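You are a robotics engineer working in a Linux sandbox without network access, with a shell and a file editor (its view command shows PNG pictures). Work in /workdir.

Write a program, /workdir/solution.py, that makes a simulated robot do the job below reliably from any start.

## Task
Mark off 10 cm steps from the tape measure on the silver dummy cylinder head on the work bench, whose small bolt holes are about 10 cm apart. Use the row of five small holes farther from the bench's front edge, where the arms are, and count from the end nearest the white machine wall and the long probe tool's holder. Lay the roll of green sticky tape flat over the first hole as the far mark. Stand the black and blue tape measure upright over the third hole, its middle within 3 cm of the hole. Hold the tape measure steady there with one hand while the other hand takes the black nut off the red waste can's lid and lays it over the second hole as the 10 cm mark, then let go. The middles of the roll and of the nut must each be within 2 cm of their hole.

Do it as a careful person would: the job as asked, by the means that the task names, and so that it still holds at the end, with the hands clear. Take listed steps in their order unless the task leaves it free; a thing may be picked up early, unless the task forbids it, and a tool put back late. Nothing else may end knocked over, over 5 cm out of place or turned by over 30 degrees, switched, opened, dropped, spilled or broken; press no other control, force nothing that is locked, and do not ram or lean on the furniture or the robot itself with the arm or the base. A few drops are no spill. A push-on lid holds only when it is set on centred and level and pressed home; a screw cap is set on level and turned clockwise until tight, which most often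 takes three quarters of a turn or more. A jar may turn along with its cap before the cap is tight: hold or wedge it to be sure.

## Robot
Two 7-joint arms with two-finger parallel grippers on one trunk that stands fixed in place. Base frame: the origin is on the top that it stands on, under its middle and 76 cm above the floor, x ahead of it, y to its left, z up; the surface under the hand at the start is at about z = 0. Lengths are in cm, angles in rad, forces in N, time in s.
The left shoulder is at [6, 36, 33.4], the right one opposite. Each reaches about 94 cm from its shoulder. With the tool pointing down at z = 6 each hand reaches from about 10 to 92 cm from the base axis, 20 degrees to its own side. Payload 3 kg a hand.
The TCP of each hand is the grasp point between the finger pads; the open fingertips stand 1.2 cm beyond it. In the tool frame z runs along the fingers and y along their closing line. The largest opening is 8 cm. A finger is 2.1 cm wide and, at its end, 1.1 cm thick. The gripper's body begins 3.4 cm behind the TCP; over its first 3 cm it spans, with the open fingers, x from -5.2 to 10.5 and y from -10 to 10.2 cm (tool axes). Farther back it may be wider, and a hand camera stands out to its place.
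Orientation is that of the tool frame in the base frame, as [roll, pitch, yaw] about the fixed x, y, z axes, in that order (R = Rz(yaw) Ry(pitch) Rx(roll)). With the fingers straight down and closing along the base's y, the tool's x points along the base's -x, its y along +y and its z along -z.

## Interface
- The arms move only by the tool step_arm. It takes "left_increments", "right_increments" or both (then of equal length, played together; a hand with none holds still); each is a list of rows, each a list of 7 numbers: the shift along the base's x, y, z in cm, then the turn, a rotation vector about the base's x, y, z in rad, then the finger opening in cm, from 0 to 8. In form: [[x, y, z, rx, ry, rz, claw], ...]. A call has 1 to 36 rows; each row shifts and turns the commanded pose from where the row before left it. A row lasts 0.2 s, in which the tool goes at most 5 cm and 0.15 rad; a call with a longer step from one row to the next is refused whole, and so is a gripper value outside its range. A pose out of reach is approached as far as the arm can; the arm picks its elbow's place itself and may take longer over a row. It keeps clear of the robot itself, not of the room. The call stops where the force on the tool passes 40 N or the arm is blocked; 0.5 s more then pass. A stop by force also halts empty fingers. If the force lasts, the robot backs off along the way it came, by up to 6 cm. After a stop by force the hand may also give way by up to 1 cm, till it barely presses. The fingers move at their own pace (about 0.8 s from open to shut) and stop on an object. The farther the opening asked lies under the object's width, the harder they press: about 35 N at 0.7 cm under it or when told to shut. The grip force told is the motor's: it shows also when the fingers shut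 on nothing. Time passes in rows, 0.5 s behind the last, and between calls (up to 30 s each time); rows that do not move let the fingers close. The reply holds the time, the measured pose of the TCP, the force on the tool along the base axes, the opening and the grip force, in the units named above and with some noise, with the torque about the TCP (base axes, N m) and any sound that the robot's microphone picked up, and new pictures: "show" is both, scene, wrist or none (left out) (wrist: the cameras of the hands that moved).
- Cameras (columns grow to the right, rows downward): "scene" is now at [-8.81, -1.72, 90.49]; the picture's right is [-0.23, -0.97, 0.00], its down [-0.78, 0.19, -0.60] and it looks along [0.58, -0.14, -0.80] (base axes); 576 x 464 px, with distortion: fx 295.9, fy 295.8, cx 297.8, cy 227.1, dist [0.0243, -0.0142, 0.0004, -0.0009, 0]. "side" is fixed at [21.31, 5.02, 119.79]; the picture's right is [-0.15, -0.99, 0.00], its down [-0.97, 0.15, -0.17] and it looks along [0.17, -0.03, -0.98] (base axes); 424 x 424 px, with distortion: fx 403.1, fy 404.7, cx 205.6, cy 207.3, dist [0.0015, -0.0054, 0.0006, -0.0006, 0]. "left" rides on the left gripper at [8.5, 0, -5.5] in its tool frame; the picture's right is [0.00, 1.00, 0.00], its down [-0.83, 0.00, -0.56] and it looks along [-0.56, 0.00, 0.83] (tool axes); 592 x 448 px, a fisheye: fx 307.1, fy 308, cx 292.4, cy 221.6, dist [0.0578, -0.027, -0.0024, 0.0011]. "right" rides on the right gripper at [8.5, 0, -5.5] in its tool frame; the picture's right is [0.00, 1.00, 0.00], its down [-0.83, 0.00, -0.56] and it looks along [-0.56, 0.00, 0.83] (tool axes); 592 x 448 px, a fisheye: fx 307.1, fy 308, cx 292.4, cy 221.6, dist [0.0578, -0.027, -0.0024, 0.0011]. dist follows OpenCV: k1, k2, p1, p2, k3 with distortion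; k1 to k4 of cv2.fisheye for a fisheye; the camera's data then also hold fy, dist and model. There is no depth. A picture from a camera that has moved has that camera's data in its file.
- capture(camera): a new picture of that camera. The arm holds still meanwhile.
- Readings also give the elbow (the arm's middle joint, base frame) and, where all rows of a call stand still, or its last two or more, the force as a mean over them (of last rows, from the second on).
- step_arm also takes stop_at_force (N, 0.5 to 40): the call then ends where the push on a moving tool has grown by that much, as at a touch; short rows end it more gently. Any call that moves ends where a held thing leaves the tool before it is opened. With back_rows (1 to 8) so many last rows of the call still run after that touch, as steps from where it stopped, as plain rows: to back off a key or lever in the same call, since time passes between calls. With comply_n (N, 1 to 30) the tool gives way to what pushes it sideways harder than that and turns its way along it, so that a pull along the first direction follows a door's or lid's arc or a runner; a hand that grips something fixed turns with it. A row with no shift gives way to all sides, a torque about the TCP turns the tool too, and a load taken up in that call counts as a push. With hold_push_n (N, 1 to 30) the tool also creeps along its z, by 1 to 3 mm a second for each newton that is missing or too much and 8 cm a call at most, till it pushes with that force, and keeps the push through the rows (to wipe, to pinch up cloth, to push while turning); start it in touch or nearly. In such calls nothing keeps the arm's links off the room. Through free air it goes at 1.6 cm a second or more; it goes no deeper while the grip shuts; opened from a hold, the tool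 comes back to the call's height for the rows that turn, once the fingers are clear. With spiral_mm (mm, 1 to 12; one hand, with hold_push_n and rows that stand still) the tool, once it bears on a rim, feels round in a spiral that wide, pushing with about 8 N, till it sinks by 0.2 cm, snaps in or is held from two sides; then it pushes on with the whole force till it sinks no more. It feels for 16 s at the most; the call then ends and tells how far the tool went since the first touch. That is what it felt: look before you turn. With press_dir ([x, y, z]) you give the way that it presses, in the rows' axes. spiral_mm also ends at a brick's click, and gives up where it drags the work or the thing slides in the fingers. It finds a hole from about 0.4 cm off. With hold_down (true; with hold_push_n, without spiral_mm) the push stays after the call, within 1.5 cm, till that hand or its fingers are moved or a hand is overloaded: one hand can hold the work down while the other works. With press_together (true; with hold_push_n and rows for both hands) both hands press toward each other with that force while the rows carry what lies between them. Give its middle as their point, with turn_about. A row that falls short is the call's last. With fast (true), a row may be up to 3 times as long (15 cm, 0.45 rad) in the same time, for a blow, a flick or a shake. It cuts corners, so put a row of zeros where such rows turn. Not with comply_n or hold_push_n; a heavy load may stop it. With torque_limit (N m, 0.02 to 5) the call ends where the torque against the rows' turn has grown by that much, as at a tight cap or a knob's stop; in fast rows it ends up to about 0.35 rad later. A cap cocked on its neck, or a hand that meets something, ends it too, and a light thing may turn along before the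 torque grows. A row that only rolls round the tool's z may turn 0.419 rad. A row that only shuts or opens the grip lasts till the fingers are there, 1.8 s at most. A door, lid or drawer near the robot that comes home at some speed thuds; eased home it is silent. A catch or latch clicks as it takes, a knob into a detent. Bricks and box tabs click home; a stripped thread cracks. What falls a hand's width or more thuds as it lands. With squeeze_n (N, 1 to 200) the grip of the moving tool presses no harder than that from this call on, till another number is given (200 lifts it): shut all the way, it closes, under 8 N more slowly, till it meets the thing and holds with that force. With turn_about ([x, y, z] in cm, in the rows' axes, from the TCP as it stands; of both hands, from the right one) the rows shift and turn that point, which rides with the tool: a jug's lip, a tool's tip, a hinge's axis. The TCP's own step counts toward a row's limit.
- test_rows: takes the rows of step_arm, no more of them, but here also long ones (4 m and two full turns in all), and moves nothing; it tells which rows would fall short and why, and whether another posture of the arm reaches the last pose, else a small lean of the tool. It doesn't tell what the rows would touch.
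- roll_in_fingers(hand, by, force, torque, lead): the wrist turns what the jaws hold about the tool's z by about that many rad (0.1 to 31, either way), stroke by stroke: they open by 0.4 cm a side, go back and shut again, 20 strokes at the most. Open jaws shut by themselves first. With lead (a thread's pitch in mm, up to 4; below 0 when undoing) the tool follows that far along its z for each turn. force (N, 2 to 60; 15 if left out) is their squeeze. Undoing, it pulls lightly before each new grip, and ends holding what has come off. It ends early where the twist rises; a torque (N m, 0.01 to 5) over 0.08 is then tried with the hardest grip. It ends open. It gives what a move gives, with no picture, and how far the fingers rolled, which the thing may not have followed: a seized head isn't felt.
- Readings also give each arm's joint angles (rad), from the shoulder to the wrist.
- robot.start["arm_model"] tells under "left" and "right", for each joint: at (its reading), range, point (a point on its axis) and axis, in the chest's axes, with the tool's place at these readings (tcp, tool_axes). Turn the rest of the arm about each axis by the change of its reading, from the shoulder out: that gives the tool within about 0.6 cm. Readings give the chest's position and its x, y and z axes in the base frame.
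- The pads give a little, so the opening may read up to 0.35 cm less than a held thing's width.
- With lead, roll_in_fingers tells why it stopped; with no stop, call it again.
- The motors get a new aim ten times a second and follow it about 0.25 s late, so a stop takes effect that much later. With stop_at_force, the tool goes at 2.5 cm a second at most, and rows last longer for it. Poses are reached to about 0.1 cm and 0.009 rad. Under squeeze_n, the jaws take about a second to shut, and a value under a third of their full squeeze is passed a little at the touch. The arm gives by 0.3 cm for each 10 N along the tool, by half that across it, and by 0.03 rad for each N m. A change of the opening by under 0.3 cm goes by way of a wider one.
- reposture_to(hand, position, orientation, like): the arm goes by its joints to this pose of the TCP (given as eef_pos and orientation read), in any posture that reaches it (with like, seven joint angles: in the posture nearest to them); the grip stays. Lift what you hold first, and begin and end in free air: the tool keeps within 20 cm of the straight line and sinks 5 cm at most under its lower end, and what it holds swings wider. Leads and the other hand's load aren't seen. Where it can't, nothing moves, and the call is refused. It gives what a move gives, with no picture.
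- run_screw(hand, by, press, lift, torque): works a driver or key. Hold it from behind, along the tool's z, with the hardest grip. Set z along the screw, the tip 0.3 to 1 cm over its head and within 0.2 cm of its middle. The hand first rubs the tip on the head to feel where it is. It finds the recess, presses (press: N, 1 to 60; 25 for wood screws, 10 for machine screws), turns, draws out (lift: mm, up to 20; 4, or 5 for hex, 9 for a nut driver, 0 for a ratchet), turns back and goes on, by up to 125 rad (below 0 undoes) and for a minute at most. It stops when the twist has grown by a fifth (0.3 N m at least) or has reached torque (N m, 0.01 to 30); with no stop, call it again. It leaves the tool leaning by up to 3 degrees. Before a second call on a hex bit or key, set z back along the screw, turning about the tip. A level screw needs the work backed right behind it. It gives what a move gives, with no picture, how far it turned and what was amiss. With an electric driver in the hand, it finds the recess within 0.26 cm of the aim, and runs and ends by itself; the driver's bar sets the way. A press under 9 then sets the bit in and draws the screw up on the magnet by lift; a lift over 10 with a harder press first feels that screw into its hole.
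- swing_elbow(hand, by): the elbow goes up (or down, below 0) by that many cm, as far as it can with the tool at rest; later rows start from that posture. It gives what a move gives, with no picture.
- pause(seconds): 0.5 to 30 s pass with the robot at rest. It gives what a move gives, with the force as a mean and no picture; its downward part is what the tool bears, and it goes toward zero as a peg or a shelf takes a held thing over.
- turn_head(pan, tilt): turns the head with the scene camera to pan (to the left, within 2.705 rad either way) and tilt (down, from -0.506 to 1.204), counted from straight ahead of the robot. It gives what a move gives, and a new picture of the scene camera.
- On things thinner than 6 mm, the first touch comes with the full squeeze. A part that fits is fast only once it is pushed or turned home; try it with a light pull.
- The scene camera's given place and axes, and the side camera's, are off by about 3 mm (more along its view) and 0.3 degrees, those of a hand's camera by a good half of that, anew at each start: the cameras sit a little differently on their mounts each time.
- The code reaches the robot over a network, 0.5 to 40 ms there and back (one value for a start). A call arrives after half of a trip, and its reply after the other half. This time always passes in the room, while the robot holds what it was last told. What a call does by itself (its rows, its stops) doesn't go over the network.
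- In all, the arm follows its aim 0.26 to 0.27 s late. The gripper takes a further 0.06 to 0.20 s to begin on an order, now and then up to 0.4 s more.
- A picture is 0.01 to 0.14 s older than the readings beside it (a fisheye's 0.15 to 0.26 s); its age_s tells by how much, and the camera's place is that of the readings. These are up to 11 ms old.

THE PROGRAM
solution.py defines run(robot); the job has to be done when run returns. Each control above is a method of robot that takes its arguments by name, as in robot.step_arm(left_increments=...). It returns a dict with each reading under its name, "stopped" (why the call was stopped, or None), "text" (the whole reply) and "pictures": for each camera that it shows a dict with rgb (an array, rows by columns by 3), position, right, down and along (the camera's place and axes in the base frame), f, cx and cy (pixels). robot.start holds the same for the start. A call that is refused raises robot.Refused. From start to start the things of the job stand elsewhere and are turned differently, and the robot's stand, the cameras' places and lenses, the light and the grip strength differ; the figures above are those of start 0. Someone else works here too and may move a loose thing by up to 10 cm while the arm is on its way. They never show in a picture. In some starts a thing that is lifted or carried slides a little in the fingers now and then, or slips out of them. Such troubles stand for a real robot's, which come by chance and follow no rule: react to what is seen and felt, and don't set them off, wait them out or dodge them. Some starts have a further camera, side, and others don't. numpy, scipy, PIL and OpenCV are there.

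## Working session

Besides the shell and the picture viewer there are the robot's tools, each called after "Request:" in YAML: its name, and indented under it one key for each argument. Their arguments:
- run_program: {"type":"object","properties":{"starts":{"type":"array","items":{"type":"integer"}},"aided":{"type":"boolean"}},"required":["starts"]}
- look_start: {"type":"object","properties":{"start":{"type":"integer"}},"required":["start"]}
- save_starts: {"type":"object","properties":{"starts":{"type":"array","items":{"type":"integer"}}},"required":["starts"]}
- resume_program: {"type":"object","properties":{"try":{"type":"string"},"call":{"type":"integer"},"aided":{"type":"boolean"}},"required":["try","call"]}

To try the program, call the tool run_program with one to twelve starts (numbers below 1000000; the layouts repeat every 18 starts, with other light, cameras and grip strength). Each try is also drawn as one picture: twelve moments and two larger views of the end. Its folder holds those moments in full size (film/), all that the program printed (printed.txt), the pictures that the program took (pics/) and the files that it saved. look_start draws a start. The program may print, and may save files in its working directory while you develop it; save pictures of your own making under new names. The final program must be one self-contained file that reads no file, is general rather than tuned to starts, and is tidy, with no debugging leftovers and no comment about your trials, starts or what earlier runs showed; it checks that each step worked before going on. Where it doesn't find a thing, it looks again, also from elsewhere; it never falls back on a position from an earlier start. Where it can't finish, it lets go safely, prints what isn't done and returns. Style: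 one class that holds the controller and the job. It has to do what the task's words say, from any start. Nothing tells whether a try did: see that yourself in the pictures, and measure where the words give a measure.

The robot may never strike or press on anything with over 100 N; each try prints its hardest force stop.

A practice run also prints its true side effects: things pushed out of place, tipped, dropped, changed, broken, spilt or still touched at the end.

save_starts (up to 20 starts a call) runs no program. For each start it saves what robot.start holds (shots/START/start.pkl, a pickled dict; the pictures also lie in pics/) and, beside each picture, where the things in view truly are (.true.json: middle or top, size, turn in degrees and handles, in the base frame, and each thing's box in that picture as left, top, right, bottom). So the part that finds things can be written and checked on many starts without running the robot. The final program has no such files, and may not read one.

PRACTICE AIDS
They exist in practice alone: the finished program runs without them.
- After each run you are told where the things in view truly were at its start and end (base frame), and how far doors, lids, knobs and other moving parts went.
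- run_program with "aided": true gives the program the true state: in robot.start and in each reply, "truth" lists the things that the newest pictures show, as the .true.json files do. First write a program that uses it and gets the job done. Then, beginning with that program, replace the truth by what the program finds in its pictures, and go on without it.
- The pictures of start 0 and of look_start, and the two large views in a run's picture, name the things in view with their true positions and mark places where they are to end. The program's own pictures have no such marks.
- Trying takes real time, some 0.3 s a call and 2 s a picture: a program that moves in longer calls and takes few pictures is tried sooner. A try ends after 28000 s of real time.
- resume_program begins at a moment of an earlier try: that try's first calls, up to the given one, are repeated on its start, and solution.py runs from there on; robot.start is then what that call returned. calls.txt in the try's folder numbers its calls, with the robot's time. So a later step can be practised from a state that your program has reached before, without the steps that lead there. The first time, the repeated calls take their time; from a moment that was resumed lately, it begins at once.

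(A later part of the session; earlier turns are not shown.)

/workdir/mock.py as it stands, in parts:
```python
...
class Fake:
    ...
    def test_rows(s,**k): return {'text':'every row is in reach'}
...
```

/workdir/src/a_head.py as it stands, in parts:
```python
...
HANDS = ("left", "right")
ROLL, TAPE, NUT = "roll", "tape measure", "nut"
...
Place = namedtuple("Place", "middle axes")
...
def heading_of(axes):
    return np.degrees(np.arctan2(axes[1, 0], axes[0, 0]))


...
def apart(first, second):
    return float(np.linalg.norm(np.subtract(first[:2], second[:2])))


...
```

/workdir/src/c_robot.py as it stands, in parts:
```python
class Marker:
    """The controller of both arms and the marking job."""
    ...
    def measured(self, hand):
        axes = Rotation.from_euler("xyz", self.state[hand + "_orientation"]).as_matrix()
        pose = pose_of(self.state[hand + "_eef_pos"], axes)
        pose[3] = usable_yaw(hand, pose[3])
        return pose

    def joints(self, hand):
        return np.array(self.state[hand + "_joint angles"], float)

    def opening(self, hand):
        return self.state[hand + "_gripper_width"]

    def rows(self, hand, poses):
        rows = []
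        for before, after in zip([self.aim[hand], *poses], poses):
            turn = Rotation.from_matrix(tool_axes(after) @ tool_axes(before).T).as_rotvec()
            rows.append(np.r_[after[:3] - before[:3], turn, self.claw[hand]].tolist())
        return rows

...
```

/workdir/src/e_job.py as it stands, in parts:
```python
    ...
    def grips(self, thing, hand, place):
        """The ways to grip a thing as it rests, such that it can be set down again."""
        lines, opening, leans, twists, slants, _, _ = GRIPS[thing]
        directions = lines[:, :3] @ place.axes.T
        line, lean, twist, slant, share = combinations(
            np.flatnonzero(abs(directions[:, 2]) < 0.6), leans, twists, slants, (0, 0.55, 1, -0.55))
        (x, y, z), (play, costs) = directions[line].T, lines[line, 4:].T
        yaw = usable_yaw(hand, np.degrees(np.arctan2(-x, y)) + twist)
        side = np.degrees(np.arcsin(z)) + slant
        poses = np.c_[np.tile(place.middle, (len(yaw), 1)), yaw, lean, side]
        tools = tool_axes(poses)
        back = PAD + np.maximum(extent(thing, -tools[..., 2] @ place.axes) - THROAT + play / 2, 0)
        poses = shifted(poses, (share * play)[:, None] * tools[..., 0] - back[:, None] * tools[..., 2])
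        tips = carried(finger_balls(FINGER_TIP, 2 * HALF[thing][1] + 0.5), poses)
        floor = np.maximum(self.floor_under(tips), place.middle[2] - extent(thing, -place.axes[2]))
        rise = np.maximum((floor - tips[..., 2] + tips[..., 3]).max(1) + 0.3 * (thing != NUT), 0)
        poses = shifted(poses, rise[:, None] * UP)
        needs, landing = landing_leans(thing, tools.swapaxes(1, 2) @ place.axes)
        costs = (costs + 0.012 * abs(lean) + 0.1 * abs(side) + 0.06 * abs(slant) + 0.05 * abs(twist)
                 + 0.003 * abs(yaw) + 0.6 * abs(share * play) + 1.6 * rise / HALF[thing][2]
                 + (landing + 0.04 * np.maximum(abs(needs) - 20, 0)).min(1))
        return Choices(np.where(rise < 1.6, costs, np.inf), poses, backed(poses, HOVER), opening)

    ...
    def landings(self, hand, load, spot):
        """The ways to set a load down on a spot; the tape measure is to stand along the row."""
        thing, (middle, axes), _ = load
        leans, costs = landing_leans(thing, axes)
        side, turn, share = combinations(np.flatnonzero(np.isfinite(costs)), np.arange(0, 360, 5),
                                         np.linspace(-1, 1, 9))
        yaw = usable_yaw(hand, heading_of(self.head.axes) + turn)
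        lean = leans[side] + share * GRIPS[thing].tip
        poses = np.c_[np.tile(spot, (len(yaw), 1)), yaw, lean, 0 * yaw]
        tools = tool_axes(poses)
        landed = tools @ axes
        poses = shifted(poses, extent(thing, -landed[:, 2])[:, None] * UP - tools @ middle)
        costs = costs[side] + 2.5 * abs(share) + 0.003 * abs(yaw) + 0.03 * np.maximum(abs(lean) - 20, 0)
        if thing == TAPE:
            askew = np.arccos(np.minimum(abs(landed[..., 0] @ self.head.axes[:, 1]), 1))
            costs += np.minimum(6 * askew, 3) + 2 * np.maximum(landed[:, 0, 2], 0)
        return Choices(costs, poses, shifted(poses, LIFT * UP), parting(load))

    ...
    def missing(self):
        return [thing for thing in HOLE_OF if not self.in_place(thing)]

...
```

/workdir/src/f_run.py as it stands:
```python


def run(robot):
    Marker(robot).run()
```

```bash
cd /workdir && sed -i 's/floor = np.maximum(self.floor_under(tips), place/floor = np.maximum(self.floor_under(tips[..., :3]), place/' src/e_job.py && (OMP_NUM_THREADS=1 timeout 570 python3 mock.py 0 3 > v/m1.txt 2>&1 & OMP_NUM_THREADS=1 timeout 570 python3 mock.py 11 7; wait; cat v/m1.txt)
```

```text
Done: the roll, the nut and the tape measure mark the first three holes.
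11 r3s | roll r6.1[-38, 0, 0] 2.6/2.0 1s ->[0, 0, 0] [[53, 6, 4], [52, 9, 14], [46, -1, 18], [38, -8, 18], [38, -6, 15]] top18 1.5/3.1 10s r14s | tape r3.2[90, -20, 0] 4.1/2.1 1s ->[90, -20, 0] [[56, -37, 7], [56, -34, 12], [50, -29, 17], [41, -28, 19], [38, -25, 19]] top19 1.7/5.4 10s [out] | tape r3.2[90, 18, 0] 3.9/2.5 1s r2s | nut l1.6[-65, 4, 0] 4.9/1.9 1s z27.63 ->[-45, 4, 0] [[48, 33, 30], [47, 32, 38], [49, 3, 24], [37, -12, 23], [38, -16, 15]] top38 2.0/1.7 12s | nut r1.6[80, 6, 0] 3.9/6.4 1s z27.31 T60 least 1.9
Done: the roll, the nut and the tape measure mark the first three holes.
7 r5s | roll r6.1[91, 0, 0] 3.7/1.8 1s ->[0, 0, 0] [[48, 16, 4], [50, 16, 10], [50, 6, 17], [40, -8, 18], [38, -6, 15]] top18 2.0/3.1 10s r15s | tape r3.2[-90, 0, 0] 5.2/4.6 1s ->[90, 0, 0] [[59, -31, 7], [61, -33, 9], [58, -28, 16], [39, -24, 21], [38, -26, 19]] top21 2.5/3.3 15s [out] | tape r3.2[90, 18, 0] 3.9/2.5 1s r3s | nut l1.6[-65, 4, 0] 3.4/1.9 1s z27.63 ->[-45, 4, 0] [[48, 35, 30], [46, 30, 37], [50, 8, 26], [40, -11, 26], [38, -16, 15]] top37 2.0/1.7 14s | nut r1.6[80, 6, 0] 3.9/6.4 1s z27.31 T71 least 1.9
Done: the roll, the nut and the tape measure mark the first three holes.
0 r4s | roll r6.1[95, 0, 0] 2.8/1.8 1s ->[0, 0, 0] [[46, 14, 4], [48, 12, 10], [50, 7, 15], [40, -11, 19], [38, -11, 15]] top19 1.5/3.1 14s r4s | tape r3.2[-90, 0, 0] 2.3/0.8 1s ->[90, 0, 0] [[56, -16, 7], [61, -16, 15], [61, -21, 13], [39, -24, 23], [38, -30, 19]] top23 0.8/2.6 17s [out] | tape r3.2[90, 18, 0] 4.3/2.6 0s r2s | nut l1.6[-53, 4, 0] 2.3/1.9 1s z27.51 ->[-45, 4, 0] [[46, 32, 30], [47, 29, 35], [47, 1, 32], [41, -15, 27], [38, -21, 15]] top35 1.9/1.7 11s | nut r1.6[80, 6, 0] 4.1/5.4 1s z27.31 T60 least 0.8
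Done: the roll, the nut and the tape measure mark the first three holes.
3 r6s | roll r6.1[-14, 0, 0] 2.2/2.2 1s ->[0, 0, 0] [[55, 20, 4], [54, 12, 9], [50, 4, 17], [40, -7, 18], [38, -6, 15]] top18 2.0/3.1 10s r3s | tape r3.2[90, 0, 0] 2.4/2.2 1s ->[90, 0, 0] [[55, -19, 7], [55, -21, 13], [50, -21, 18], [39, -23, 19], [38, -26, 19]] top19 1.7/3.4 9s [out] | tape r3.2[90, 18, 0] 3.9/2.5 0s r2s | nut l1.6[-65, 4, 0] 2.7/1.9 1s z27.63 ->[-45, 4, 0] [[48, 35, 30], [45, 33, 37], [51, 8, 25], [39, -11, 24], [38, -16, 15]] top37 2.0/1.7 12s | nut r1.6[80, 6, 0] 3.9/6.4 1s z27.31 T49 least 1.9
```

View /workdir/v/t.png

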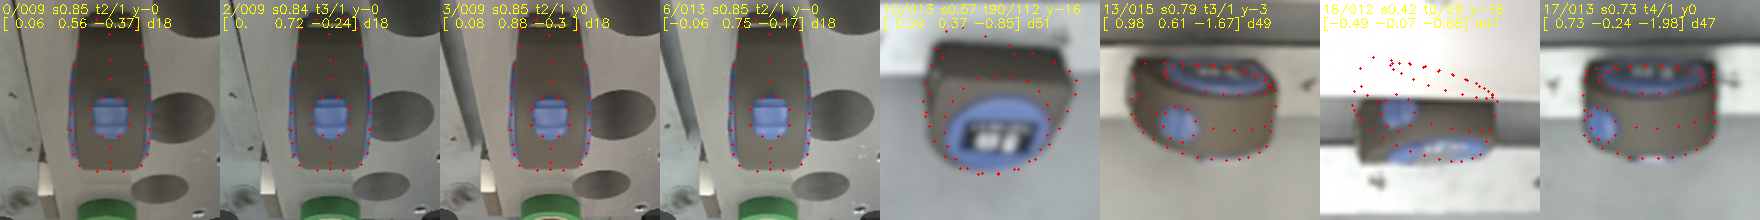

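```bash
cd /workdir && python3 - <<'E'
p='src/e_job.py'; s=open(p).read()
s=s.replace('''        costs = costs[side] + 2.5 * abs(share) + 0.003 * abs(yaw) + 0.03 * np.maximum(abs(lean) - 20, 0)
''','''        costs = costs[side] + 2.5 * abs(share) + 0.03 * np.maximum(abs(lean) - 20, 0)
        costs += 0.02 * abs(yaw + 90) if self.steadying else 0.003 * abs(yaw)
''')
open(p,'w').write(s)
E
cat > src/z_dev.py <<'E'


import pickle,time
NAMES={'insulating tape':ROLL,'tape measure':TAPE,'black nut':NUT}
LOG=open('log.txt','w')
def log(*a): print(*a,file=LOG,flush=True)
def r1(a,n=1): return np.round(a,n).tolist()
class Spy:
    def __init__(s,r): s.r=r; s.last=None
    def __getattr__(s,k): return getattr(s.r,k)
    def capture(s,camera): s.last=s.r.capture(camera=camera); return s.last
class Dev(Marker):
    n=0; T={}
    def look(s,hand):
        v=Marker.look(s,hand); o=s.robot.last; T=o.get('truth') or []; T=T['things'] if isinstance(T,dict) else T
        s.T={t['name']:t for t in T}; s.n+=1
        pickle.dump(dict(cam=hand,pic=o['pictures'][hand],truth=s.T,held=dict((h,v[0]) for h,v in s.held.items()),opening={h:s.opening(h) for h in HANDS},aim={h:s.measured(h) for h in HANDS}),open(f'snap{s.n:03d}.pkl','wb'))
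        return v
    def find(s,thing,view,around,reach):
        p=Marker.find(s,thing,view,around,reach); t=[t for n,t in s.T.items() if NAMES.get(n)==thing]
        sc,q=s.fits[0] if s.fits else (0,Place(np.zeros(3),np.eye(3)))
        sec=max([a for a,o in s.fits if apart(o.middle,q.middle)>2.5],default=0)
        log(f' find#{s.n} {thing} {"" if p else "NOT "}{sc:.2f}/{sec:.2f} {r1(q.middle,2)} yaw {heading_of(q.axes):.0f} tilt {np.degrees(np.arccos(np.clip(q.axes[2,2],-1,1))):.0f}',*([f"| err {r1(q.middle-t[0]['centre'],2)} yaw {t[0]['yaw']} tilt {t[0]['tilt']}"] if t else []))
        return p
    def step(s):
        log('STEP t',s.state['t'],'missing',s.missing(),'steady',s.steadying,'cpu %.0f'%time.process_time())
        try: Marker.step(s)
        except s.troubles as e: log('TROUBLE',e); raise
    def choose(s,hand,thing,ch):
        p,w=Marker.choose(s,hand,thing,ch); log(' choose',hand,thing,r1(p,2),r1(w[:,:4],0)); return p,w
    def in_reach(s,hand,way):
        r=Marker.in_reach(s,hand,way)
        if not r: log(' not in reach',s.robot.test_rows(**{hand+'_increments':s.rows(hand,way)})['text']); print('NIR',hand)
        return r
    def play(s,hand,poses,**k):
        try: r=Marker.play(s,hand,poses,**k)
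        finally:
            st=s.state; notes=[l for l in st['text'].split('\n') if any(w in l for w in('leant','sound','hardest','heard','slid','short','thud'))]
            log(f"  t{st['t']} {hand} {r1(s.measured(hand),2)} w{s.opening(hand)} F{st[hand+'_ft_force']} q {r1(s.joints(hand))}",(st['stopped'] or '')[:110],notes or '')
        return r
def run(robot):
    m=Dev(Spy(robot)); m.run()
    print('END t',m.state['t'],'cpu %.0f'%time.process_time(),'hole1',m.head and r1(m.head.middle))
E
cat > mk.sh <<'E'
#!/bin/bash
# mk.sh dev|final|<extra file>
cd /workdir
core="src/a_head.py src/b_look.py src/b_models.py src/c_robot.py src/d_find.py src/e_job.py"
case $1 in
 dev) cat $core src/z_dev.py > solution.py;;
 final) cat $core src/f_run.py | grep -v "self.fits = " > solution.py;;
 *) cat $core src/z_dev.py src/$1.py > solution.py;;
esac
python3 -c "import ast;ast.parse(open('solution.py').read())"
E
./mk.sh dev; wc solution.py
```

```text
 1214  7346 62107 solution.py
```

Request:
run_program:
  starts: [18,19,20,21]
  aided: true

```text
start 18: the program ran to its end; ended at 616 s after 189 calls; force stops 0; side effects: none; picture: runs/010_start18/film.png
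truly, at the start (base frame, cm): insulating tape middle [46.1, 14.3, 1.0], turned -46.0 degrees; dummy head on the bench middle [33.0, -31.7, 8.3], turned -90.0 degrees; tape measure middle [55.8, -15.9, 3.3], turned -90.0 degrees; black nut middle [46.1, 31.4, 26.4], turned -65.0 degrees; waste can lid middle [45.0, 32.7, 27.5], turned to -0.0 degrees (shut 0.0, open 98.0); probe tool slide switch middle [21.8, 9.7, 25.6], slid to 0.0 (shut 0.0, open 1.2); probe tool zero button middle [21.8, 5.3, 25.6], slid to -0.0 (shut 0.0, open 0.4); multi-probe tool middle [23.1, 18.5, 21.4], turned -90.0 degrees; red waste can middle [45.0, 33.2, 13.7], turned -90.0 degrees; setting bar middle [48.0, -28.0, 0.8], turned -89.0 degrees; right seat foot middle [22.0, 4.1, 13.0], slid to -0.0 (shut 0.0, open 0.3)
truly, at the end (base frame, cm): insulating tape middle [37.4, -11.2, 12.4], turned -35.0 degrees; dummy head on the bench middle [33.0, -31.7, 8.3], turned -90.0 degrees; tape measure middle [37.4, -30.6, 14.7], turned -91.0 degrees; black nut middle [37.7, -20.5, 11.8], turned -19.0 degrees; waste can lid middle [45.0, 32.7, 27.5], turned to -0.0 degrees (shut 0.0, open 98.0); probe tool slide switch middle [21.8, 9.7, 25.6], slid to 0.0 (shut 0.0, open 1.2); probe tool zero button middle [21.8, 5.3, 25.6], slid to -0.0 (shut 0.0, open 0.4); multi-probe tool middle [23.1, 18.5, 21.4], turned -90.0 degrees; red waste can middle [45.0, 33.2, 13.7], turned -90.0 degrees; right seat foot middle [22.0, 4.1, 13.0], slid to -0.0 (shut 0.0, open 0.3); left seat foot middle [22.0, 32.9, 13.0], slid to -0.0 (shut 0.0, open 0.3); third probe middle [22.0, 18.5, 8.5], slid to -0.0 (shut 0.0, open 1.4); fourth probe middle [22.0, 8.9, 8.5], slid to -0.0 (shut 0.0, open 1.4); second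 probe middle [22.0, 28.1, 8.5], slid to -0.0 (shut 0.0, open 1.4); setting bar middle [48.0, -28.0, 0.8], turned -89.0 degrees; sponge middle [33.0, 14.0, 1.6]
truly, parts that move: waste can lid turns from 0 (shut) to 98 (open) degrees: -0 at the start, -0 to -0 on the way, -0 at the end; probe tool slide switch slides from 0 (shut) to 12 (open) mm: 0 at the start, 0 to 0 on the way, 0 at the end; probe tool zero button slides from 0 (shut) to 4 (open) mm: -0 at the start, -0 to -0 on the way, -0 at the end; right seat foot slides from 0 (shut) to 3 (open) mm: -0 at the start, -0 to -0 on the way, -0 at the end; left seat foot slides from 0 (shut) to 3 (open) mm: -0 at the start, -0 to -0 on the way, -0 at the end; third probe slides from 0 (shut) to 14 (open) mm: -0 at the start, -0 to -0 on the way, -0 at the end; fourth probe slides from 0 (shut) to 14 (open) mm: -0 at the start, -0 to -0 on the way, -0 at the end; second probe slides from 0 (shut) to 14 (open) mm: -0 at the start, -0 to -0 on the way, -0 at the end
Trying again: the roll slipped out of the right hand.
Trying again: the roll slipped out of the right hand.
Trying again: the roll slipped out of the right hand.
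Trying again: the roll slipped out of the right hand.
Trying again: the nut slipped out of the left hand.
Done: the roll, the nut and the tape measure mark the first three holes.
END t 616.4 cpu 273 hole1 [37.5, -11.2, 11.4]

start 19: the program ran to its end; ended at 475 s after 150 calls; force stops 0; side effects: lid nut tipped; lid nut was dropped, not set down; picture: runs/010_start19/film.png
truly, at the start (base frame, cm): insulating tape middle [59.4, -1.2, 1.0], turned 159.0 degrees; dummy head on the bench middle [33.0, -31.7, 8.3], turned -90.0 degrees; tape measure middle [58.9, -19.3, 3.3], turned -90.0 degrees; black nut middle [48.1, 28.5, 26.4], turned -65.0 degrees; waste can lid middle [47.0, 29.8, 27.5], turned to -0.0 degrees (shut 0.0, open 98.0); probe tool zero button middle [21.8, 5.3, 25.6], slid to -0.0 (shut 0.0, open 0.4); probe tool slide switch middle [21.8, 9.7, 25.6], slid to 0.0 (shut 0.0, open 1.2); multi-probe tool middle [23.1, 18.5, 21.4], turned -90.0 degrees; red waste can middle [47.0, 30.3, 13.7], turned -90.0 degrees; right seat foot middle [22.0, 4.1, 13.0], slid to -0.0 (shut 0.0, open 0.3); head bolt middle [40.0, -61.8, 7.7], turned 2.0 degrees; setting bar middle [50.0, -30.9, 0.8], turned -89.0 degrees; steel oil pot middle [40.0, 1.1, 3.0], turned -90.0 degrees; head bolt middle [35.0, -61.8, 7.7], turned -21.0 degrees; fourth probe middle [22.0, 8.9, 8.5], slid to -0.0 (shut 0.0, open 1.4); sponge middle [35.0, 11.1, 1.6]
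truly, at the end (base frame, cm): insulating tape middle [37.7, -11.3, 12.4], turned 165.0 degrees; dummy head on the bench middle [33.0, -31.7, 8.3], turned -90.0 degrees; tape measure middle [37.6, -30.5, 14.7], turned 90.0 degrees; black nut middle [37.7, -20.8, 11.8], turned -31.0 degrees; waste can lid middle [47.0, 29.8, 27.5], turned to -0.0 degrees (shut 0.0, open 98.0); probe tool slide switch middle [21.8, 9.7, 25.6], slid to 0.0 (shut 0.0, open 1.2); probe tool zero button middle [21.8, 5.3, 25.6], slid to -0.0 (shut 0.0, open 0.4); multi-probe tool middle [23.1, 18.5, 21.4], turned -90.0 degrees; red waste can middle [47.0, 30.3, 13.7], turned -90.0 degrees; third probe middle [22.0, 18.5, 8.5], slid to -0.0 (shut 0.0, open 1.4); fourth probe middle [22.0, 8.9, 8.5], slid to -0.0 (shut 0.0, open 1.4); second probe middle [22.0, 28.1, 8.5], slid to -0.0 (shut 0.0, open 1.4); sponge middle [35.0, 11.1, 1.6]; setting bar middle [50.0, -30.9, 0.8], turned -89.0 degrees; fifth probe middle [22.0, -0.7, 8.5], slid to -0.0 (shut 0.0, open 1.4); head bolt middle [40.0, -61.8, 7.7], turned 2.0 degrees
truly, parts that move: waste can lid turns from 0 (shut) to 98 (open) degrees: -0 at the start, -0 to -0 on the way, -0 at the end; probe tool zero button slides from 0 (shut) to 4 (open) mm: -0 at the start, -0 to -0 on the way, -0 at the end; probe tool slide switch slides from 0 (shut) to 12 (open) mm: 0 at the start, 0 to 0 on the way, 0 at the end; right seat foot slides from 0 (shut) to 3 (open) mm: -0 at the start, -0 to -0 on the way, -0 at the end; fourth probe slides from 0 (shut) to 14 (open) mm: -0 at the start, -0 to -0 on the way, -0 at the end; left seat foot slides from 0 (shut) to 3 (open) mm: -0 at the start, -0 to -0 on the way, -0 at the end; third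 probe slides from 0 (shut) to 14 (open) mm: -0 at the start, -0 to -0 on the way, -0 at the end; second probe slides from 0 (shut) to 14 (open) mm: -0 at the start, -0 to -0 on the way, -0 at the end
Trying again: the fingers missed the roll.
NIR left
Trying again: the roll slipped out of the left hand.
Trying again: the nut slipped out of the left hand.
Done: the roll, the nut and the tape measure mark the first three holes.
END t 475.3 cpu 195 hole1 [37.6, -11.4, 11.4]

start 20: the program ran to its end; ended at 307 s after 92 calls; force stops 0; side effects: none; picture: runs/010_start20/film.png
truly, at the start (base frame, cm): insulating tape middle [58.5, 20.6, 1.0], turned -125.0 degrees; dummy head on the bench middle [33.0, -21.7, 8.3], turned -90.0 degrees; tape measure middle [59.7, -29.4, 3.3], turned -90.0 degrees; black nut middle [46.2, 41.4, 26.4], turned -65.0 degrees; probe tool zero button middle [21.8, 15.3, 25.6], slid to -0.0 (shut 0.0, open 0.4); probe tool slide switch middle [21.8, 19.7, 25.6], slid to 0.0 (shut 0.0, open 1.2); waste can lid middle [45.1, 42.7, 27.5], turned to -0.0 degrees (shut 0.0, open 98.0); multi-probe tool middle [23.1, 28.5, 21.4], turned -90.0 degrees; right seat foot middle [22.0, 14.1, 13.0], slid to -0.0 (shut 0.0, open 0.3)
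truly, at the end (base frame, cm): insulating tape middle [37.9, -1.7, 12.4], turned -121.0 degrees; dummy head on the bench middle [33.0, -21.7, 8.3], turned -90.0 degrees; tape measure middle [37.9, -20.8, 14.7], turned 90.0 degrees; black nut middle [37.8, -11.2, 11.8], turned -89.0 degrees; probe tool zero button middle [21.8, 15.3, 25.6], slid to -0.0 (shut 0.0, open 0.4); probe tool slide switch middle [21.8, 19.7, 25.6], slid to 0.0 (shut 0.0, open 1.2); waste can lid middle [45.1, 42.7, 27.5], turned to -0.0 degrees (shut 0.0, open 98.0); multi-probe tool middle [23.1, 28.5, 21.4], turned -90.0 degrees; head bolt middle [40.0, -51.8, 7.7], turned 2.0 degrees; head bolt middle [35.0, -51.8, 7.7], turned -21.0 degrees; head bolt middle [30.0, -51.8, 7.7], turned -44.0 degrees; fourth probe middle [22.0, 18.9, 8.5], slid to -0.0 (shut 0.0, open 1.4); fifth probe middle [22.0, 9.3, 8.5], slid to -0.0 (shut 0.0, open 1.4); steel oil pot middle [38.1, 14.0, 3.0], turned -90.0 degrees; head bolt middle [25.0, -51.8, 7.7], turned -67.0 degrees; third probe middle [22.0, 28.5, 8.5], slid to -0.0 (shut 0.0, open 1.4)
truly, parts that move: probe tool zero button slides from 0 (shut) to 4 (open) mm: -0 at the start, -0 to -0 on the way, -0 at the end; probe tool slide switch slides from 0 (shut) to 12 (open) mm: 0 at the start, 0 to 0 on the way, 0 at the end; waste can lid turns from 0 (shut) to 98 (open) degrees: -0 at the start, -0 to -0 on the way, -0 at the end; right seat foot slides from 0 (shut) to 3 (open) mm: -0 at the start, -0 to -0 on the way, -0 at the end; fourth probe slides from 0 (shut) to 14 (open) mm: -0 at the start, -0 to -0 on the way, -0 at the end; fifth probe slides from 0 (shut) to 14 (open) mm: -0 at the start, -0 to -0 on the way, -0 at the end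; third probe slides from 0 (shut) to 14 (open) mm: -0 at the start, -0 to -0 on the way, -0 at the end; left seat foot slides from 0 (shut) to 3 (open) mm: -0 at the start, -0 to -0 on the way, -0 at the end
Done: the roll, the nut and the tape measure mark the first three holes.
END t 306.8 cpu 128 hole1 [37.8, -1.5, 11.4]

start 21: the program ran to its end; ended at 291 s after 93 calls; force stops 0; side effects: none; picture: runs/010_start21/film.png
truly, at the start (base frame, cm): insulating tape middle [55.2, 19.6, 1.0], turned 176.0 degrees; dummy head on the bench middle [33.0, -26.7, 8.3], turned -90.0 degrees; tape measure middle [55.2, -19.2, 3.3], turned -90.0 degrees; black nut middle [48.1, 35.0, 26.4], turned -65.0 degrees; waste can lid middle [47.0, 36.3, 27.5], turned to -0.0 degrees (shut 0.0, open 98.0); probe tool slide switch middle [21.8, 14.7, 25.6], slid to 0.0 (shut 0.0, open 1.2); probe tool zero button middle [21.8, 10.3, 25.6], slid to -0.0 (shut 0.0, open 0.4); multi-probe tool middle [23.1, 23.5, 21.4], turned -90.0 degrees; right seat foot middle [22.0, 9.1, 13.0], slid to -0.0 (shut 0.0, open 0.3); red waste can middle [47.0, 36.8, 13.7], turned -90.0 degrees; steel oil pot middle [40.0, 7.6, 3.0], turned -90.0 degrees; fourth probe middle [22.0, 13.9, 8.5], slid to -0.0 (shut 0.0, open 1.4); sponge middle [35.0, 17.6, 1.6]; fifth probe middle [22.0, 4.3, 8.5], slid to -0.0 (shut 0.0, open 1.4); setting bar middle [50.0, -24.4, 0.8], turned -89.0 degrees; third probe middle [22.0, 23.5, 8.5], slid to -0.0 (shut 0.0, open 1.4)
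truly, at the end (base frame, cm): insulating tape middle [37.8, -6.4, 12.4], turned -164.0 degrees; dummy head on the bench middle [33.0, -26.7, 8.3], turned -90.0 degrees; tape measure middle [37.9, -26.0, 14.7], turned -90.0 degrees; black nut middle [37.7, -16.1, 11.8], turned -90.0 degrees; probe tool slide switch middle [21.8, 14.7, 25.6], slid to 0.0 (shut 0.0, open 1.2); waste can lid middle [47.0, 36.3, 27.5], turned to -0.0 degrees (shut 0.0, open 98.0); probe tool zero button middle [21.8, 10.3, 25.6], slid to -0.0 (shut 0.0, open 0.4); multi-probe tool middle [23.1, 23.5, 21.4], turned -90.0 degrees; red waste can middle [47.0, 36.8, 13.7], turned -90.0 degrees; fourth probe middle [22.0, 13.9, 8.5], slid to -0.0 (shut 0.0, open 1.4); third probe middle [22.0, 23.5, 8.5], slid to -0.0 (shut 0.0, open 1.4); head bolt middle [40.0, -56.8, 7.7], turned 2.0 degrees; head bolt middle [35.0, -56.8, 7.7], turned -21.0 degrees; fifth probe middle [22.0, 4.3, 8.5], slid to -0.0 (shut 0.0, open 1.4); steel oil pot middle [40.0, 7.6, 3.0], turned -90.0 degrees; sponge middle [35.0, 17.6, 1.6]
truly, parts that move: waste can lid turns from 0 (shut) to 98 (open) degrees: -0 at the start, -0 to -0 on the way, -0 at the end; probe tool slide switch slides from 0 (shut) to 12 (open) mm: 0 at the start, 0 to 0 on the way, 0 at the end; probe tool zero button slides from 0 (shut) to 4 (open) mm: -0 at the start, -0 to -0 on the way, -0 at the end; right seat foot slides from 0 (shut) to 3 (open) mm: -0 at the start, -0 to -0 on the way, -0 at the end; fourth probe slides from 0 (shut) to 14 (open) mm: -0 at the start, -0 to -0 on the way, -0 at the end; fifth probe slides from 0 (shut) to 14 (open) mm: -0 at the start, -0 to -0 on the way, -0 at the end; third probe slides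 from 0 (shut) to 14 (open) mm: -0 at the start, -0 to -0 on the way, -0 at the end; left seat foot slides from 0 (shut) to 3 (open) mm: -0 at the start, -0 to -0 on the way, -0 at the end
Done: the roll, the nut and the tape measure mark the first three holes.
END t 291.0 cpu 119 hole1 [37.7, -6.4, 11.4]
```

```bash
cd /workdir; cut -c1-200 runs/010_start19/log.txt | grep -v "^  t" ; grep -A14 "nut" runs/010_start19/log.txt | tail -50 | grep "^  t" | cut -c1-220
```

```text
 find#1 waste can 0.53/0.09 [47.25, 29.45, 14.0] yaw 0 tilt 0
 find#1 oil pot 0.49/0.29 [40.18, 0.86, 3.0] yaw 0 tilt 0
 find#1 sponge 0.58/0.23 [35.48, 11.02, 1.6] yaw 98 tilt 0
 find#1 roll 0.96/0.59 [59.54, -1.4, 0.9] yaw 4 tilt 0 | err [0.14, -0.2, -0.1] yaw 159.0 tilt 0
 find#2 cylinder head 0.96/0.76 [37.65, -11.4, 11.4] yaw -0 tilt 0
 find#2 tape measure 0.60/0.40 [58.7, -19.39, 3.37] yaw -91 tilt 0 | err [-0.2, -0.09, 0.07] yaw -90.0 tilt 1
 find#2 nut 0.76/0.52 [48.15, 28.22, 26.38] yaw 49 tilt 0 | err [0.05, -0.28, -0.02] yaw -65.0 tilt 0
STEP t 9.4 missing ['roll', 'tape measure', 'nut'] steady False cpu 21
 choose right roll [58.84, -1.2, 1.71, -16.18, 20.0, 0.0] [[41.0, -34.0, 42.0, -0.0], [45.0, -26.0, 34.0, -4.0], [48.0, -17.0, 26.0, -8.0], [52.0, -9.0, 18.0, -12.0], [56.0, -0.0, 10.0, -16.0]]
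 find#3 roll 1.01/0.33 [59.41, -1.15, 0.9] yaw -10 tilt 0 | err [0.01, 0.05, -0.1] yaw 159.0 tilt 0
 find#4 roll 1.00/0.35 [59.41, -1.17, 0.9] yaw 7 tilt 0 | err [0.01, 0.03, -0.1] yaw 159.0 tilt 0
TROUBLE the fingers missed the roll
STEP t 70.8 missing ['roll', 'tape measure', 'nut'] steady False cpu 39
 choose left roll [59.44, -1.16, 1.75, 7.4, 30.0, 0.0] [[41.0, 16.0, 43.0, 0.0], [41.0, 16.0, 43.0, 0.0], [48.0, 7.0, 43.0, 7.0], [55.0, -2.0, 43.0, 7.0], [55.0, -2.0, 10.0, 7.0]]
 find#5 roll 1.02/0.25 [59.71, -1.26, 0.9] yaw -21 tilt 0 | err [0.31, -0.06, -0.1] yaw 159.0 tilt 0
 find#6 roll 0.98/0.35 [59.76, -1.2, 0.91] yaw -14 tilt 2 | err [0.36, 0.0, -0.09] yaw 159.0 tilt 0
 not in reach left hand would fall short: row 4, 5, 6 (row 4: the arm would meet the robot's body; short by 9.9 cm and 1.449 rad; another posture of the arm reaches the last pose)
 choose left roll [37.96, -11.22, 14.08, 29.91, 8.13, 0.0] [[60.0, -1.0, 4.0, 7.0], [53.0, -0.0, 12.0, 13.0], [48.0, -3.0, 17.0, 22.0], [45.0, -8.0, 19.0, 33.0], [38.0, -11.0, 17.0, 30.0]]
TROUBLE the roll slipped out of the left hand
STEP t 150.9 missing ['roll', 'tape measure', 'nut'] steady False cpu 84
 choose left roll [51.11, -0.72, 21.24, 20.0, 6.0, 0.0] [[50.0, -1.0, 17.0, 13.0], [50.0, -1.0, 18.0, 15.0], [51.0, -1.0, 19.0, 16.0], [51.0, -1.0, 20.0, 18.0], [51.0, -1.0, 21.0, 20.0]]
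 find#7 roll 0.97/0.44 [54.92, -1.69, 0.9] yaw -9 tilt 0 | err [0.22, -0.09, -0.1] yaw -176.0 tilt 0
STEP t 156.4 missing ['roll', 'tape measure', 'nut'] steady False cpu 86
 choose right roll [54.92, -1.69, 1.5, 20.61, 0.0, 0.0] [[42.0, -45.0, 52.0, 0.0], [45.0, -34.0, 42.0, 5.0], [48.0, -23.0, 31.0, 10.0], [52.0, -13.0, 21.0, 15.0], [55.0, -2.0, 10.0, 21.0]]
 find#8 roll 1.02/0.22 [54.65, -1.62, 0.9] yaw -23 tilt 0 | err [-0.05, -0.02, -0.1] yaw -176.0 tilt 0
 find#9 roll 1.03/0.33 [54.68, -1.63, 0.9] yaw -12 tilt 0 | err [-0.02, -0.03, -0.1] yaw -176.0 tilt 0
 choose right roll [37.74, -11.4, 12.78, -0.09, 0.28, -0.0] [[55.0, -2.0, 4.0, 21.0], [54.0, -1.0, 13.0, -9.0], [50.0, -2.0, 16.0, -3.0], [40.0, -12.0, 18.0, -11.0], [38.0, -11.0, 15.0, -0.0]]
 find#10 roll 0.98/0.42 [37.67, -11.25, 12.3] yaw -4 tilt 0 | err [-0.03, 0.05, -0.1] yaw 165.0 tilt 0
STEP t 222.3 missing ['tape measure', 'nut'] steady False cpu 113
 choose right tape measure [58.7, -19.39, 4.79, 89.07, 0.0, 0.0] [[38.0, -11.0, 22.0, -0.0], [43.0, -13.0, 20.0, 22.0], [48.0, -15.0, 18.0, 44.0], [53.0, -17.0, 16.0, 67.0], [59.0, -19.0, 14.0, 89.0]]
 find#11 tape measure 1.00/0.25 [58.94, -19.37, 3.37] yaw -90 tilt 0 | err [0.04, -0.07, 0.07] yaw -90.0 tilt 1
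 find#12 tape measure 1.01/0.15 [58.91, -19.28, 3.37] yaw -90 tilt 0 | err [0.01, 0.02, 0.07] yaw -90.0 tilt 1
 choose right tape measure [37.62, -30.48, 16.11, -90.09, 0.0, -0.0] [[59.0, -19.0, 7.0, 89.0], [62.0, -18.0, 9.0, 84.0], [56.0, -23.0, 10.0, -54.0], [38.0, -27.0, 24.0, -75.0], [38.0, -30.0, 19.0, -9
 find#13 tape measure 0.95/0.38 [37.64, -30.4, 14.77] yaw 90 tilt 0 | err [0.04, 0.1, 0.07] yaw 90.0 tilt 1
STEP t 291.2 missing ['nut'] steady False cpu 143
 choose right tape measure [37.64, -31.2, 16.27, 89.85, 18.0, 0.0] [[41.0, -34.0, 42.0, 0.0], [40.0, -34.0, 38.0, 23.0], [39.0, -34.0, 33.0, 45.0], [38.0, -34.0, 29.0, 67.0], [38.0, -34.0, 25.0, 90.0]
 find#14 tape measure 0.83/0.19 [37.56, -30.44, 14.77] yaw 91 tilt 0 | err [-0.04, 0.06, 0.07] yaw 90.0 tilt 1
 find#15 tape measure 0.89/0.26 [37.64, -30.26, 14.77] yaw 89 tilt 0 | err [0.04, 0.24, 0.07] yaw 90.0 tilt 1
STEP t 331.2 missing ['nut'] steady True cpu 152
 choose left nut [48.02, 28.59, 27.57, -70.57, 4.0, 0.0] [[41.0, 16.0, 43.0, -0.0], [43.0, 19.0, 41.0, -18.0], [44.0, 23.0, 40.0, -35.0], [46.0, 26.0, 38.0, -53.0], [48.0, 29.0, 37.0, -71.0]]
 find#16 nut 0.89/0.31 [48.12, 28.25, 26.38] yaw 53 tilt 0 | err [0.02, -0.25, -0.02] yaw -65.0 tilt 0
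 find#17 nut 0.99/0.36 [48.13, 28.3, 26.38] yaw 55 tilt 0 | err [0.03, -0.2, -0.02] yaw -65.0 tilt 0
 choose left nut [37.63, -20.61, 13.13, -90.09, 4.07, -0.0] [[48.0, 29.0, 30.0, -70.0], [49.0, 26.0, 34.0, -78.0], [48.0, 0.0, 36.0, -72.0], [38.0, -17.0, 29.0, -94.0], [38.0, -21.0, 16.0, -90.0]]
TROUBLE the nut slipped out of the left hand
STEP t 386.2 missing ['nut'] steady True cpu 169
 choose left nut [37.95, -17.35, 23.42, -100.0, 6.0, 0.0] [[38.0, -19.0, 24.0, -93.0], [38.0, -18.0, 24.0, -94.0], [38.0, -18.0, 24.0, -96.0], [38.0, -18.0, 24.0, -98.0], [38.0, -17.0, 23.0, -100.0]]
 find#18 nut 0.78/0.44 [34.45, -18.9, 11.78] yaw -1 tilt 0 | err [-0.05, -0.1, -0.02] yaw -62.0 tilt 180
STEP t 391.3 missing ['nut'] steady True cpu 171
 choose left nut [34.47, -18.87, 12.65, -121.05, 4.0, 0.0] [[38.0, -17.0, 23.0, -100.0], [37.0, -18.0, 23.0, -105.0], [36.0, -18.0, 23.0, -111.0], [36.0, -18.0, 22.0, -116.0], [35.0, -18.0, 22.0, -121
 find#19 nut 0.79/0.42 [34.38, -18.87, 11.78] yaw -2 tilt 0 | err [-0.12, -0.07, -0.02] yaw -62.0 tilt 180
 find#20 nut 0.87/0.36 [34.4, -18.86, 11.78] yaw -1 tilt 0 | err [-0.1, -0.06, -0.02] yaw -62.0 tilt 180
 choose left nut [37.63, -20.91, 12.79, -90.09, 4.41, -0.0] [[34.0, -19.0, 15.0, -121.0], [38.0, -20.0, 18.0, -122.0], [38.0, -19.0, 19.0, -99.0], [37.0, -19.0, 18.0, -92.0], [38.0, -21.0, 15.0, -90.0
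 find#21 nut 0.94/0.50 [37.61, -20.95, 11.78] yaw 28 tilt 0 | err [-0.09, -0.15, -0.02] yaw -31.0 tilt 180
STEP t 443.1 missing [] steady True cpu 187
STEP t 456.2 missing [] steady False cpu 187
 choose right nut [37.34, -22.6, 27.31, 80.0, 6.0, 0.0] [[38.0, -34.0, 25.0, 90.0], [38.0, -31.0, 25.0, 87.0], [37.0, -28.0, 26.0, 85.0], [37.0, -25.0, 27.0, 82.0], [37.0, -23.0, 27.0, 80.0]]
 find#22 roll 1.02/0.40 [37.82, -11.48, 12.3] yaw -7 tilt 0 | err [0.12, -0.18, -0.1] yaw 165.0 tilt 0
 find#22 tape measure 0.67/0.43 [37.63, -30.73, 14.77] yaw 89 tilt 0 | err [0.03, -0.23, 0.07] yaw 90.0 tilt 1
 find#22 nut 0.79/0.35 [37.7, -21.0, 11.78] yaw 27 tilt 0 | err [0.0, -0.2, -0.02] yaw -31.0 tilt 180
  t354.6 left [47.95, 28.82, 29.96, -70.4, 4.07, -0.09] w2.95 F[-1.0, -0.4, 0.1] q [-0.3, -0.4, 0.4, 2.5, 0.3, 0.9, -1.3]  
  t356.5 left [48.1, 28.67, 28.57, -70.4, 4.07, -0.09] w2.95 F[-1.2, -0.5, 0.4] q [-0.3, -0.4, 0.4, 2.5, 0.3, 0.9, -1.3]  
  t359.3 left [48.09, 28.68, 27.89, -70.4, 4.07, -0.09] w2.95 F[-1.4, -1.2, -0.1] q [-0.3, -0.3, 0.4, 2.6, 0.3, 0.9, -1.3] stopped in row 12 (left hand): the force on the tool changed by as much as was asked; the command
  t360.7 left [48.09, 28.68, 27.89, -70.4, 4.07, -0.09] w2.06 F[0.4, 0.0, 0.1] q [-0.3, -0.3, 0.4, 2.6, 0.3, 0.9, -1.3]  
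  t362.9 left [48.13, 28.67, 27.69, -70.39, 4.07, 0.03] w2.06 F[-1.5, -0.1, 1.1] q [-0.3, -0.3, 0.4, 2.6, 0.3, 0.9, -1.3] stopped in row 9 (left hand): the force on the tool changed by as much as was asked; the commanded
  t364.2 left [48.12, 28.67, 27.7, -70.39, 4.07, 0.03] w2.07 F[-0.8, 0.5, 0.1] q [-0.3, -0.3, 0.4, 2.6, 0.3, 0.9, -1.3]  
  t365.8 left [48.13, 28.67, 27.73, -70.39, 4.07, 0.03] w1.55 F[-0.6, 0.7, 0.8] q [-0.3, -0.3, 0.4, 2.6, 0.3, 0.9, -1.3]  
  t386.2 left [37.74, -18.55, 24.0, -92.59, 3.61, -0.32] w0.01 F[0.6, 0.3, -1.7] q [0.3, 0.5, 0.8, 1.9, -0.4, 0.9, -0.3] stopped in row 8 (left hand): the held thing left the tool; the commanded pose is now the measured 
  t389.4 left [37.96, -17.39, 23.51, -99.9, 6.07, -0.02] w0.01 F[-0.9, 0.1, 0.0] q [0.2, 0.4, 0.9, 2.0, -0.3, 0.8, -0.5]  
  t391.3 left [37.96, -17.39, 23.5, -99.9, 6.07, -0.02] w8.0 F[0.0, 0.6, -0.6] q [0.2, 0.4, 0.9, 2.0, -0.3, 0.8, -0.5]  
  t396.4 left [37.96, -17.39, 23.5, -99.9, 6.07, -0.02] w3.01 F[0.0, 0.9, -0.2] q [0.2, 0.4, 0.9, 2.0, -0.3, 0.8, -0.5]  
  t399.7 left [34.86, -18.29, 21.67, -120.94, 4.41, -0.09] w3.01 F[-0.1, 0.6, 0.6] q [0.2, 0.5, 0.9, 2.0, -0.4, 0.9, -0.8]  
  t400.6 left [34.86, -18.3, 21.67, -120.94, 4.41, -0.09] w3.01 F[0.6, -0.5, -0.1] q [0.2, 0.5, 0.9, 2.0, -0.4, 0.9, -0.8]  
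  t405.1 left [34.48, -18.74, 15.23, -120.94, 4.41, -0.09] w3.01 F[0.4, 0.7, -0.3] q [0.3, 0.6, 0.8, 2.0, -0.5, 0.8, -0.7]  
  t407.9 left [34.52, -18.66, 15.22, -120.94, 4.41, -0.09] w3.01 F[-0.2, 0.7, 0.2] q [0.3, 0.6, 0.8, 2.0, -0.5, 0.8, -0.7]  
  t409.9 left [34.51, -18.8, 13.71, -120.82, 4.35, -0.09] w3.01 F[0.1, -0.4, 0.3] q [0.3, 0.6, 0.8, 2.0, -0.6, 0.7, -0.7]  
  t413.7 left [34.48, -18.85, 12.69, -120.88, 4.41, -0.09] w3.01 F[-0.1, -0.7, 1.1] q [0.3, 0.6, 0.8, 2.0, -0.6, 0.7, -0.7] stopped in row 17 (left hand): the force on the tool changed by as much as was asked; the comman
  t415.0 left [34.48, -18.85, 12.69, -120.88, 4.41, -0.09] w2.08 F[-0.2, -0.5, 0.2] q [0.3, 0.6, 0.8, 2.0, -0.6, 0.7, -0.7]  
  t416.1 left [34.49, -18.85, 12.69, -120.88, 4.41, -0.09] w2.08 F[-0.6, -0.2, 0.0] q [0.3, 0.6, 0.8, 2.0, -0.6, 0.7, -0.7] stopped in row 3 (left hand): the force on the tool changed by as much as was asked; the command
  t417.4 left [34.48, -18.86, 12.8, -120.88, 4.41, -0.09] w2.08 F[0.0, -0.6, -0.7] q [0.3, 0.6, 0.8, 2.0, -0.6, 0.7, -0.7]  
  t418.9 left [34.48, -18.86, 12.79, -120.88, 4.41, -0.09] w1.57 F[0.9, 0.3, -0.1] q [0.3, 0.6, 0.8, 2.0, -0.6, 0.7, -0.7]  
  t432.3 left [37.58, -20.85, 15.3, -90.25, 4.13, 0.32] w1.57 F[-1.1, 0.8, -0.1] q [0.4, 0.6, 0.7, 1.9, -0.5, 0.8, -0.2]  
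  t434.2 left [37.65, -20.92, 13.84, -90.25, 4.13, 0.32] w1.57 F[-0.6, -0.5, -0.3] q [0.5, 0.6, 0.6, 1.9, -0.5, 0.7, -0.2]  
  t437.4 left [37.6, -20.93, 12.75, -90.25, 4.13, 0.32] w1.57 F[-0.2, 0.5, 1.4] q [0.5, 0.7, 0.6, 1.9, -0.5, 0.7, -0.2] stopped in row 13 (left hand): the force on the tool changed by as much as was asked; the commanded 
  t438.6 left [37.63, -20.89, 12.75, -90.25, 4.13, 0.32] w1.57 F[0.3, 0.8, 1.1] q [0.5, 0.7, 0.6, 1.9, -0.5, 0.7, -0.2] stopped in row 4 (left hand): the force on the tool changed by as much as was asked; the commanded p
  t440.0 left [37.62, -20.89, 12.75, -90.25, 4.13, 0.32] w3.05 F[0.1, -0.3, 0.7] q [0.5, 0.7, 0.6, 1.9, -0.5, 0.7, -0.2]  
  t443.1 left [37.6, -20.19, 21.74, -90.25, 4.13, 0.32] w3.05 F[0.2, -0.6, -1.2] q [0.4, 0.5, 0.7, 1.9, -0.4, 0.9, -0.3]  
  t451.8 left [41.06, 15.97, 43.01, 0.26, -10.08, -0.32] w3.05 F[0.0, 0.5, 0.1] q [-0.0, -0.4, 0.4, 2.2, 0.2, 1.5, 0.3]  
  t453.3 right [37.58, -31.21, 16.37, 89.85, 17.99, -0.09] w6.0 F[-0.1, 0.0, 0.0] q [0.9, -0.6, -1.1, 3.0, -0.5, 0.6, -1.3]  
  t456.2 right [37.66, -33.95, 24.91, 89.85, 17.99, -0.09] w6.0 F[0.8, 0.4, 0.1] q [0.7, -0.9, -0.9, 2.9, -0.4, 0.9, -1.3]  
  t460.1 right [37.21, -22.65, 27.42, 80.03, 5.79, 0.09] w6.0 F[0.2, 0.2, -0.3] q [0.9, -0.7, -0.5, 2.8, -0.3, 0.9, -0.8]  
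  t461.4 right [37.21, -22.65, 27.41, 80.15, 5.79, 0.2] w7.99 F[0.7, 0.6, -1.2] q [0.9, -0.7, -0.5, 2.8, -0.3, 0.9, -0.8]  
  t475.3 right [40.96, -34.28, 42.03, 0.02, -10.08, 0.03] w7.99 F[-0.4, -0.1, -0.6] q [0.5, -0.6, -0.4, 2.3, -0.2, 1.5, 0.2]  
```

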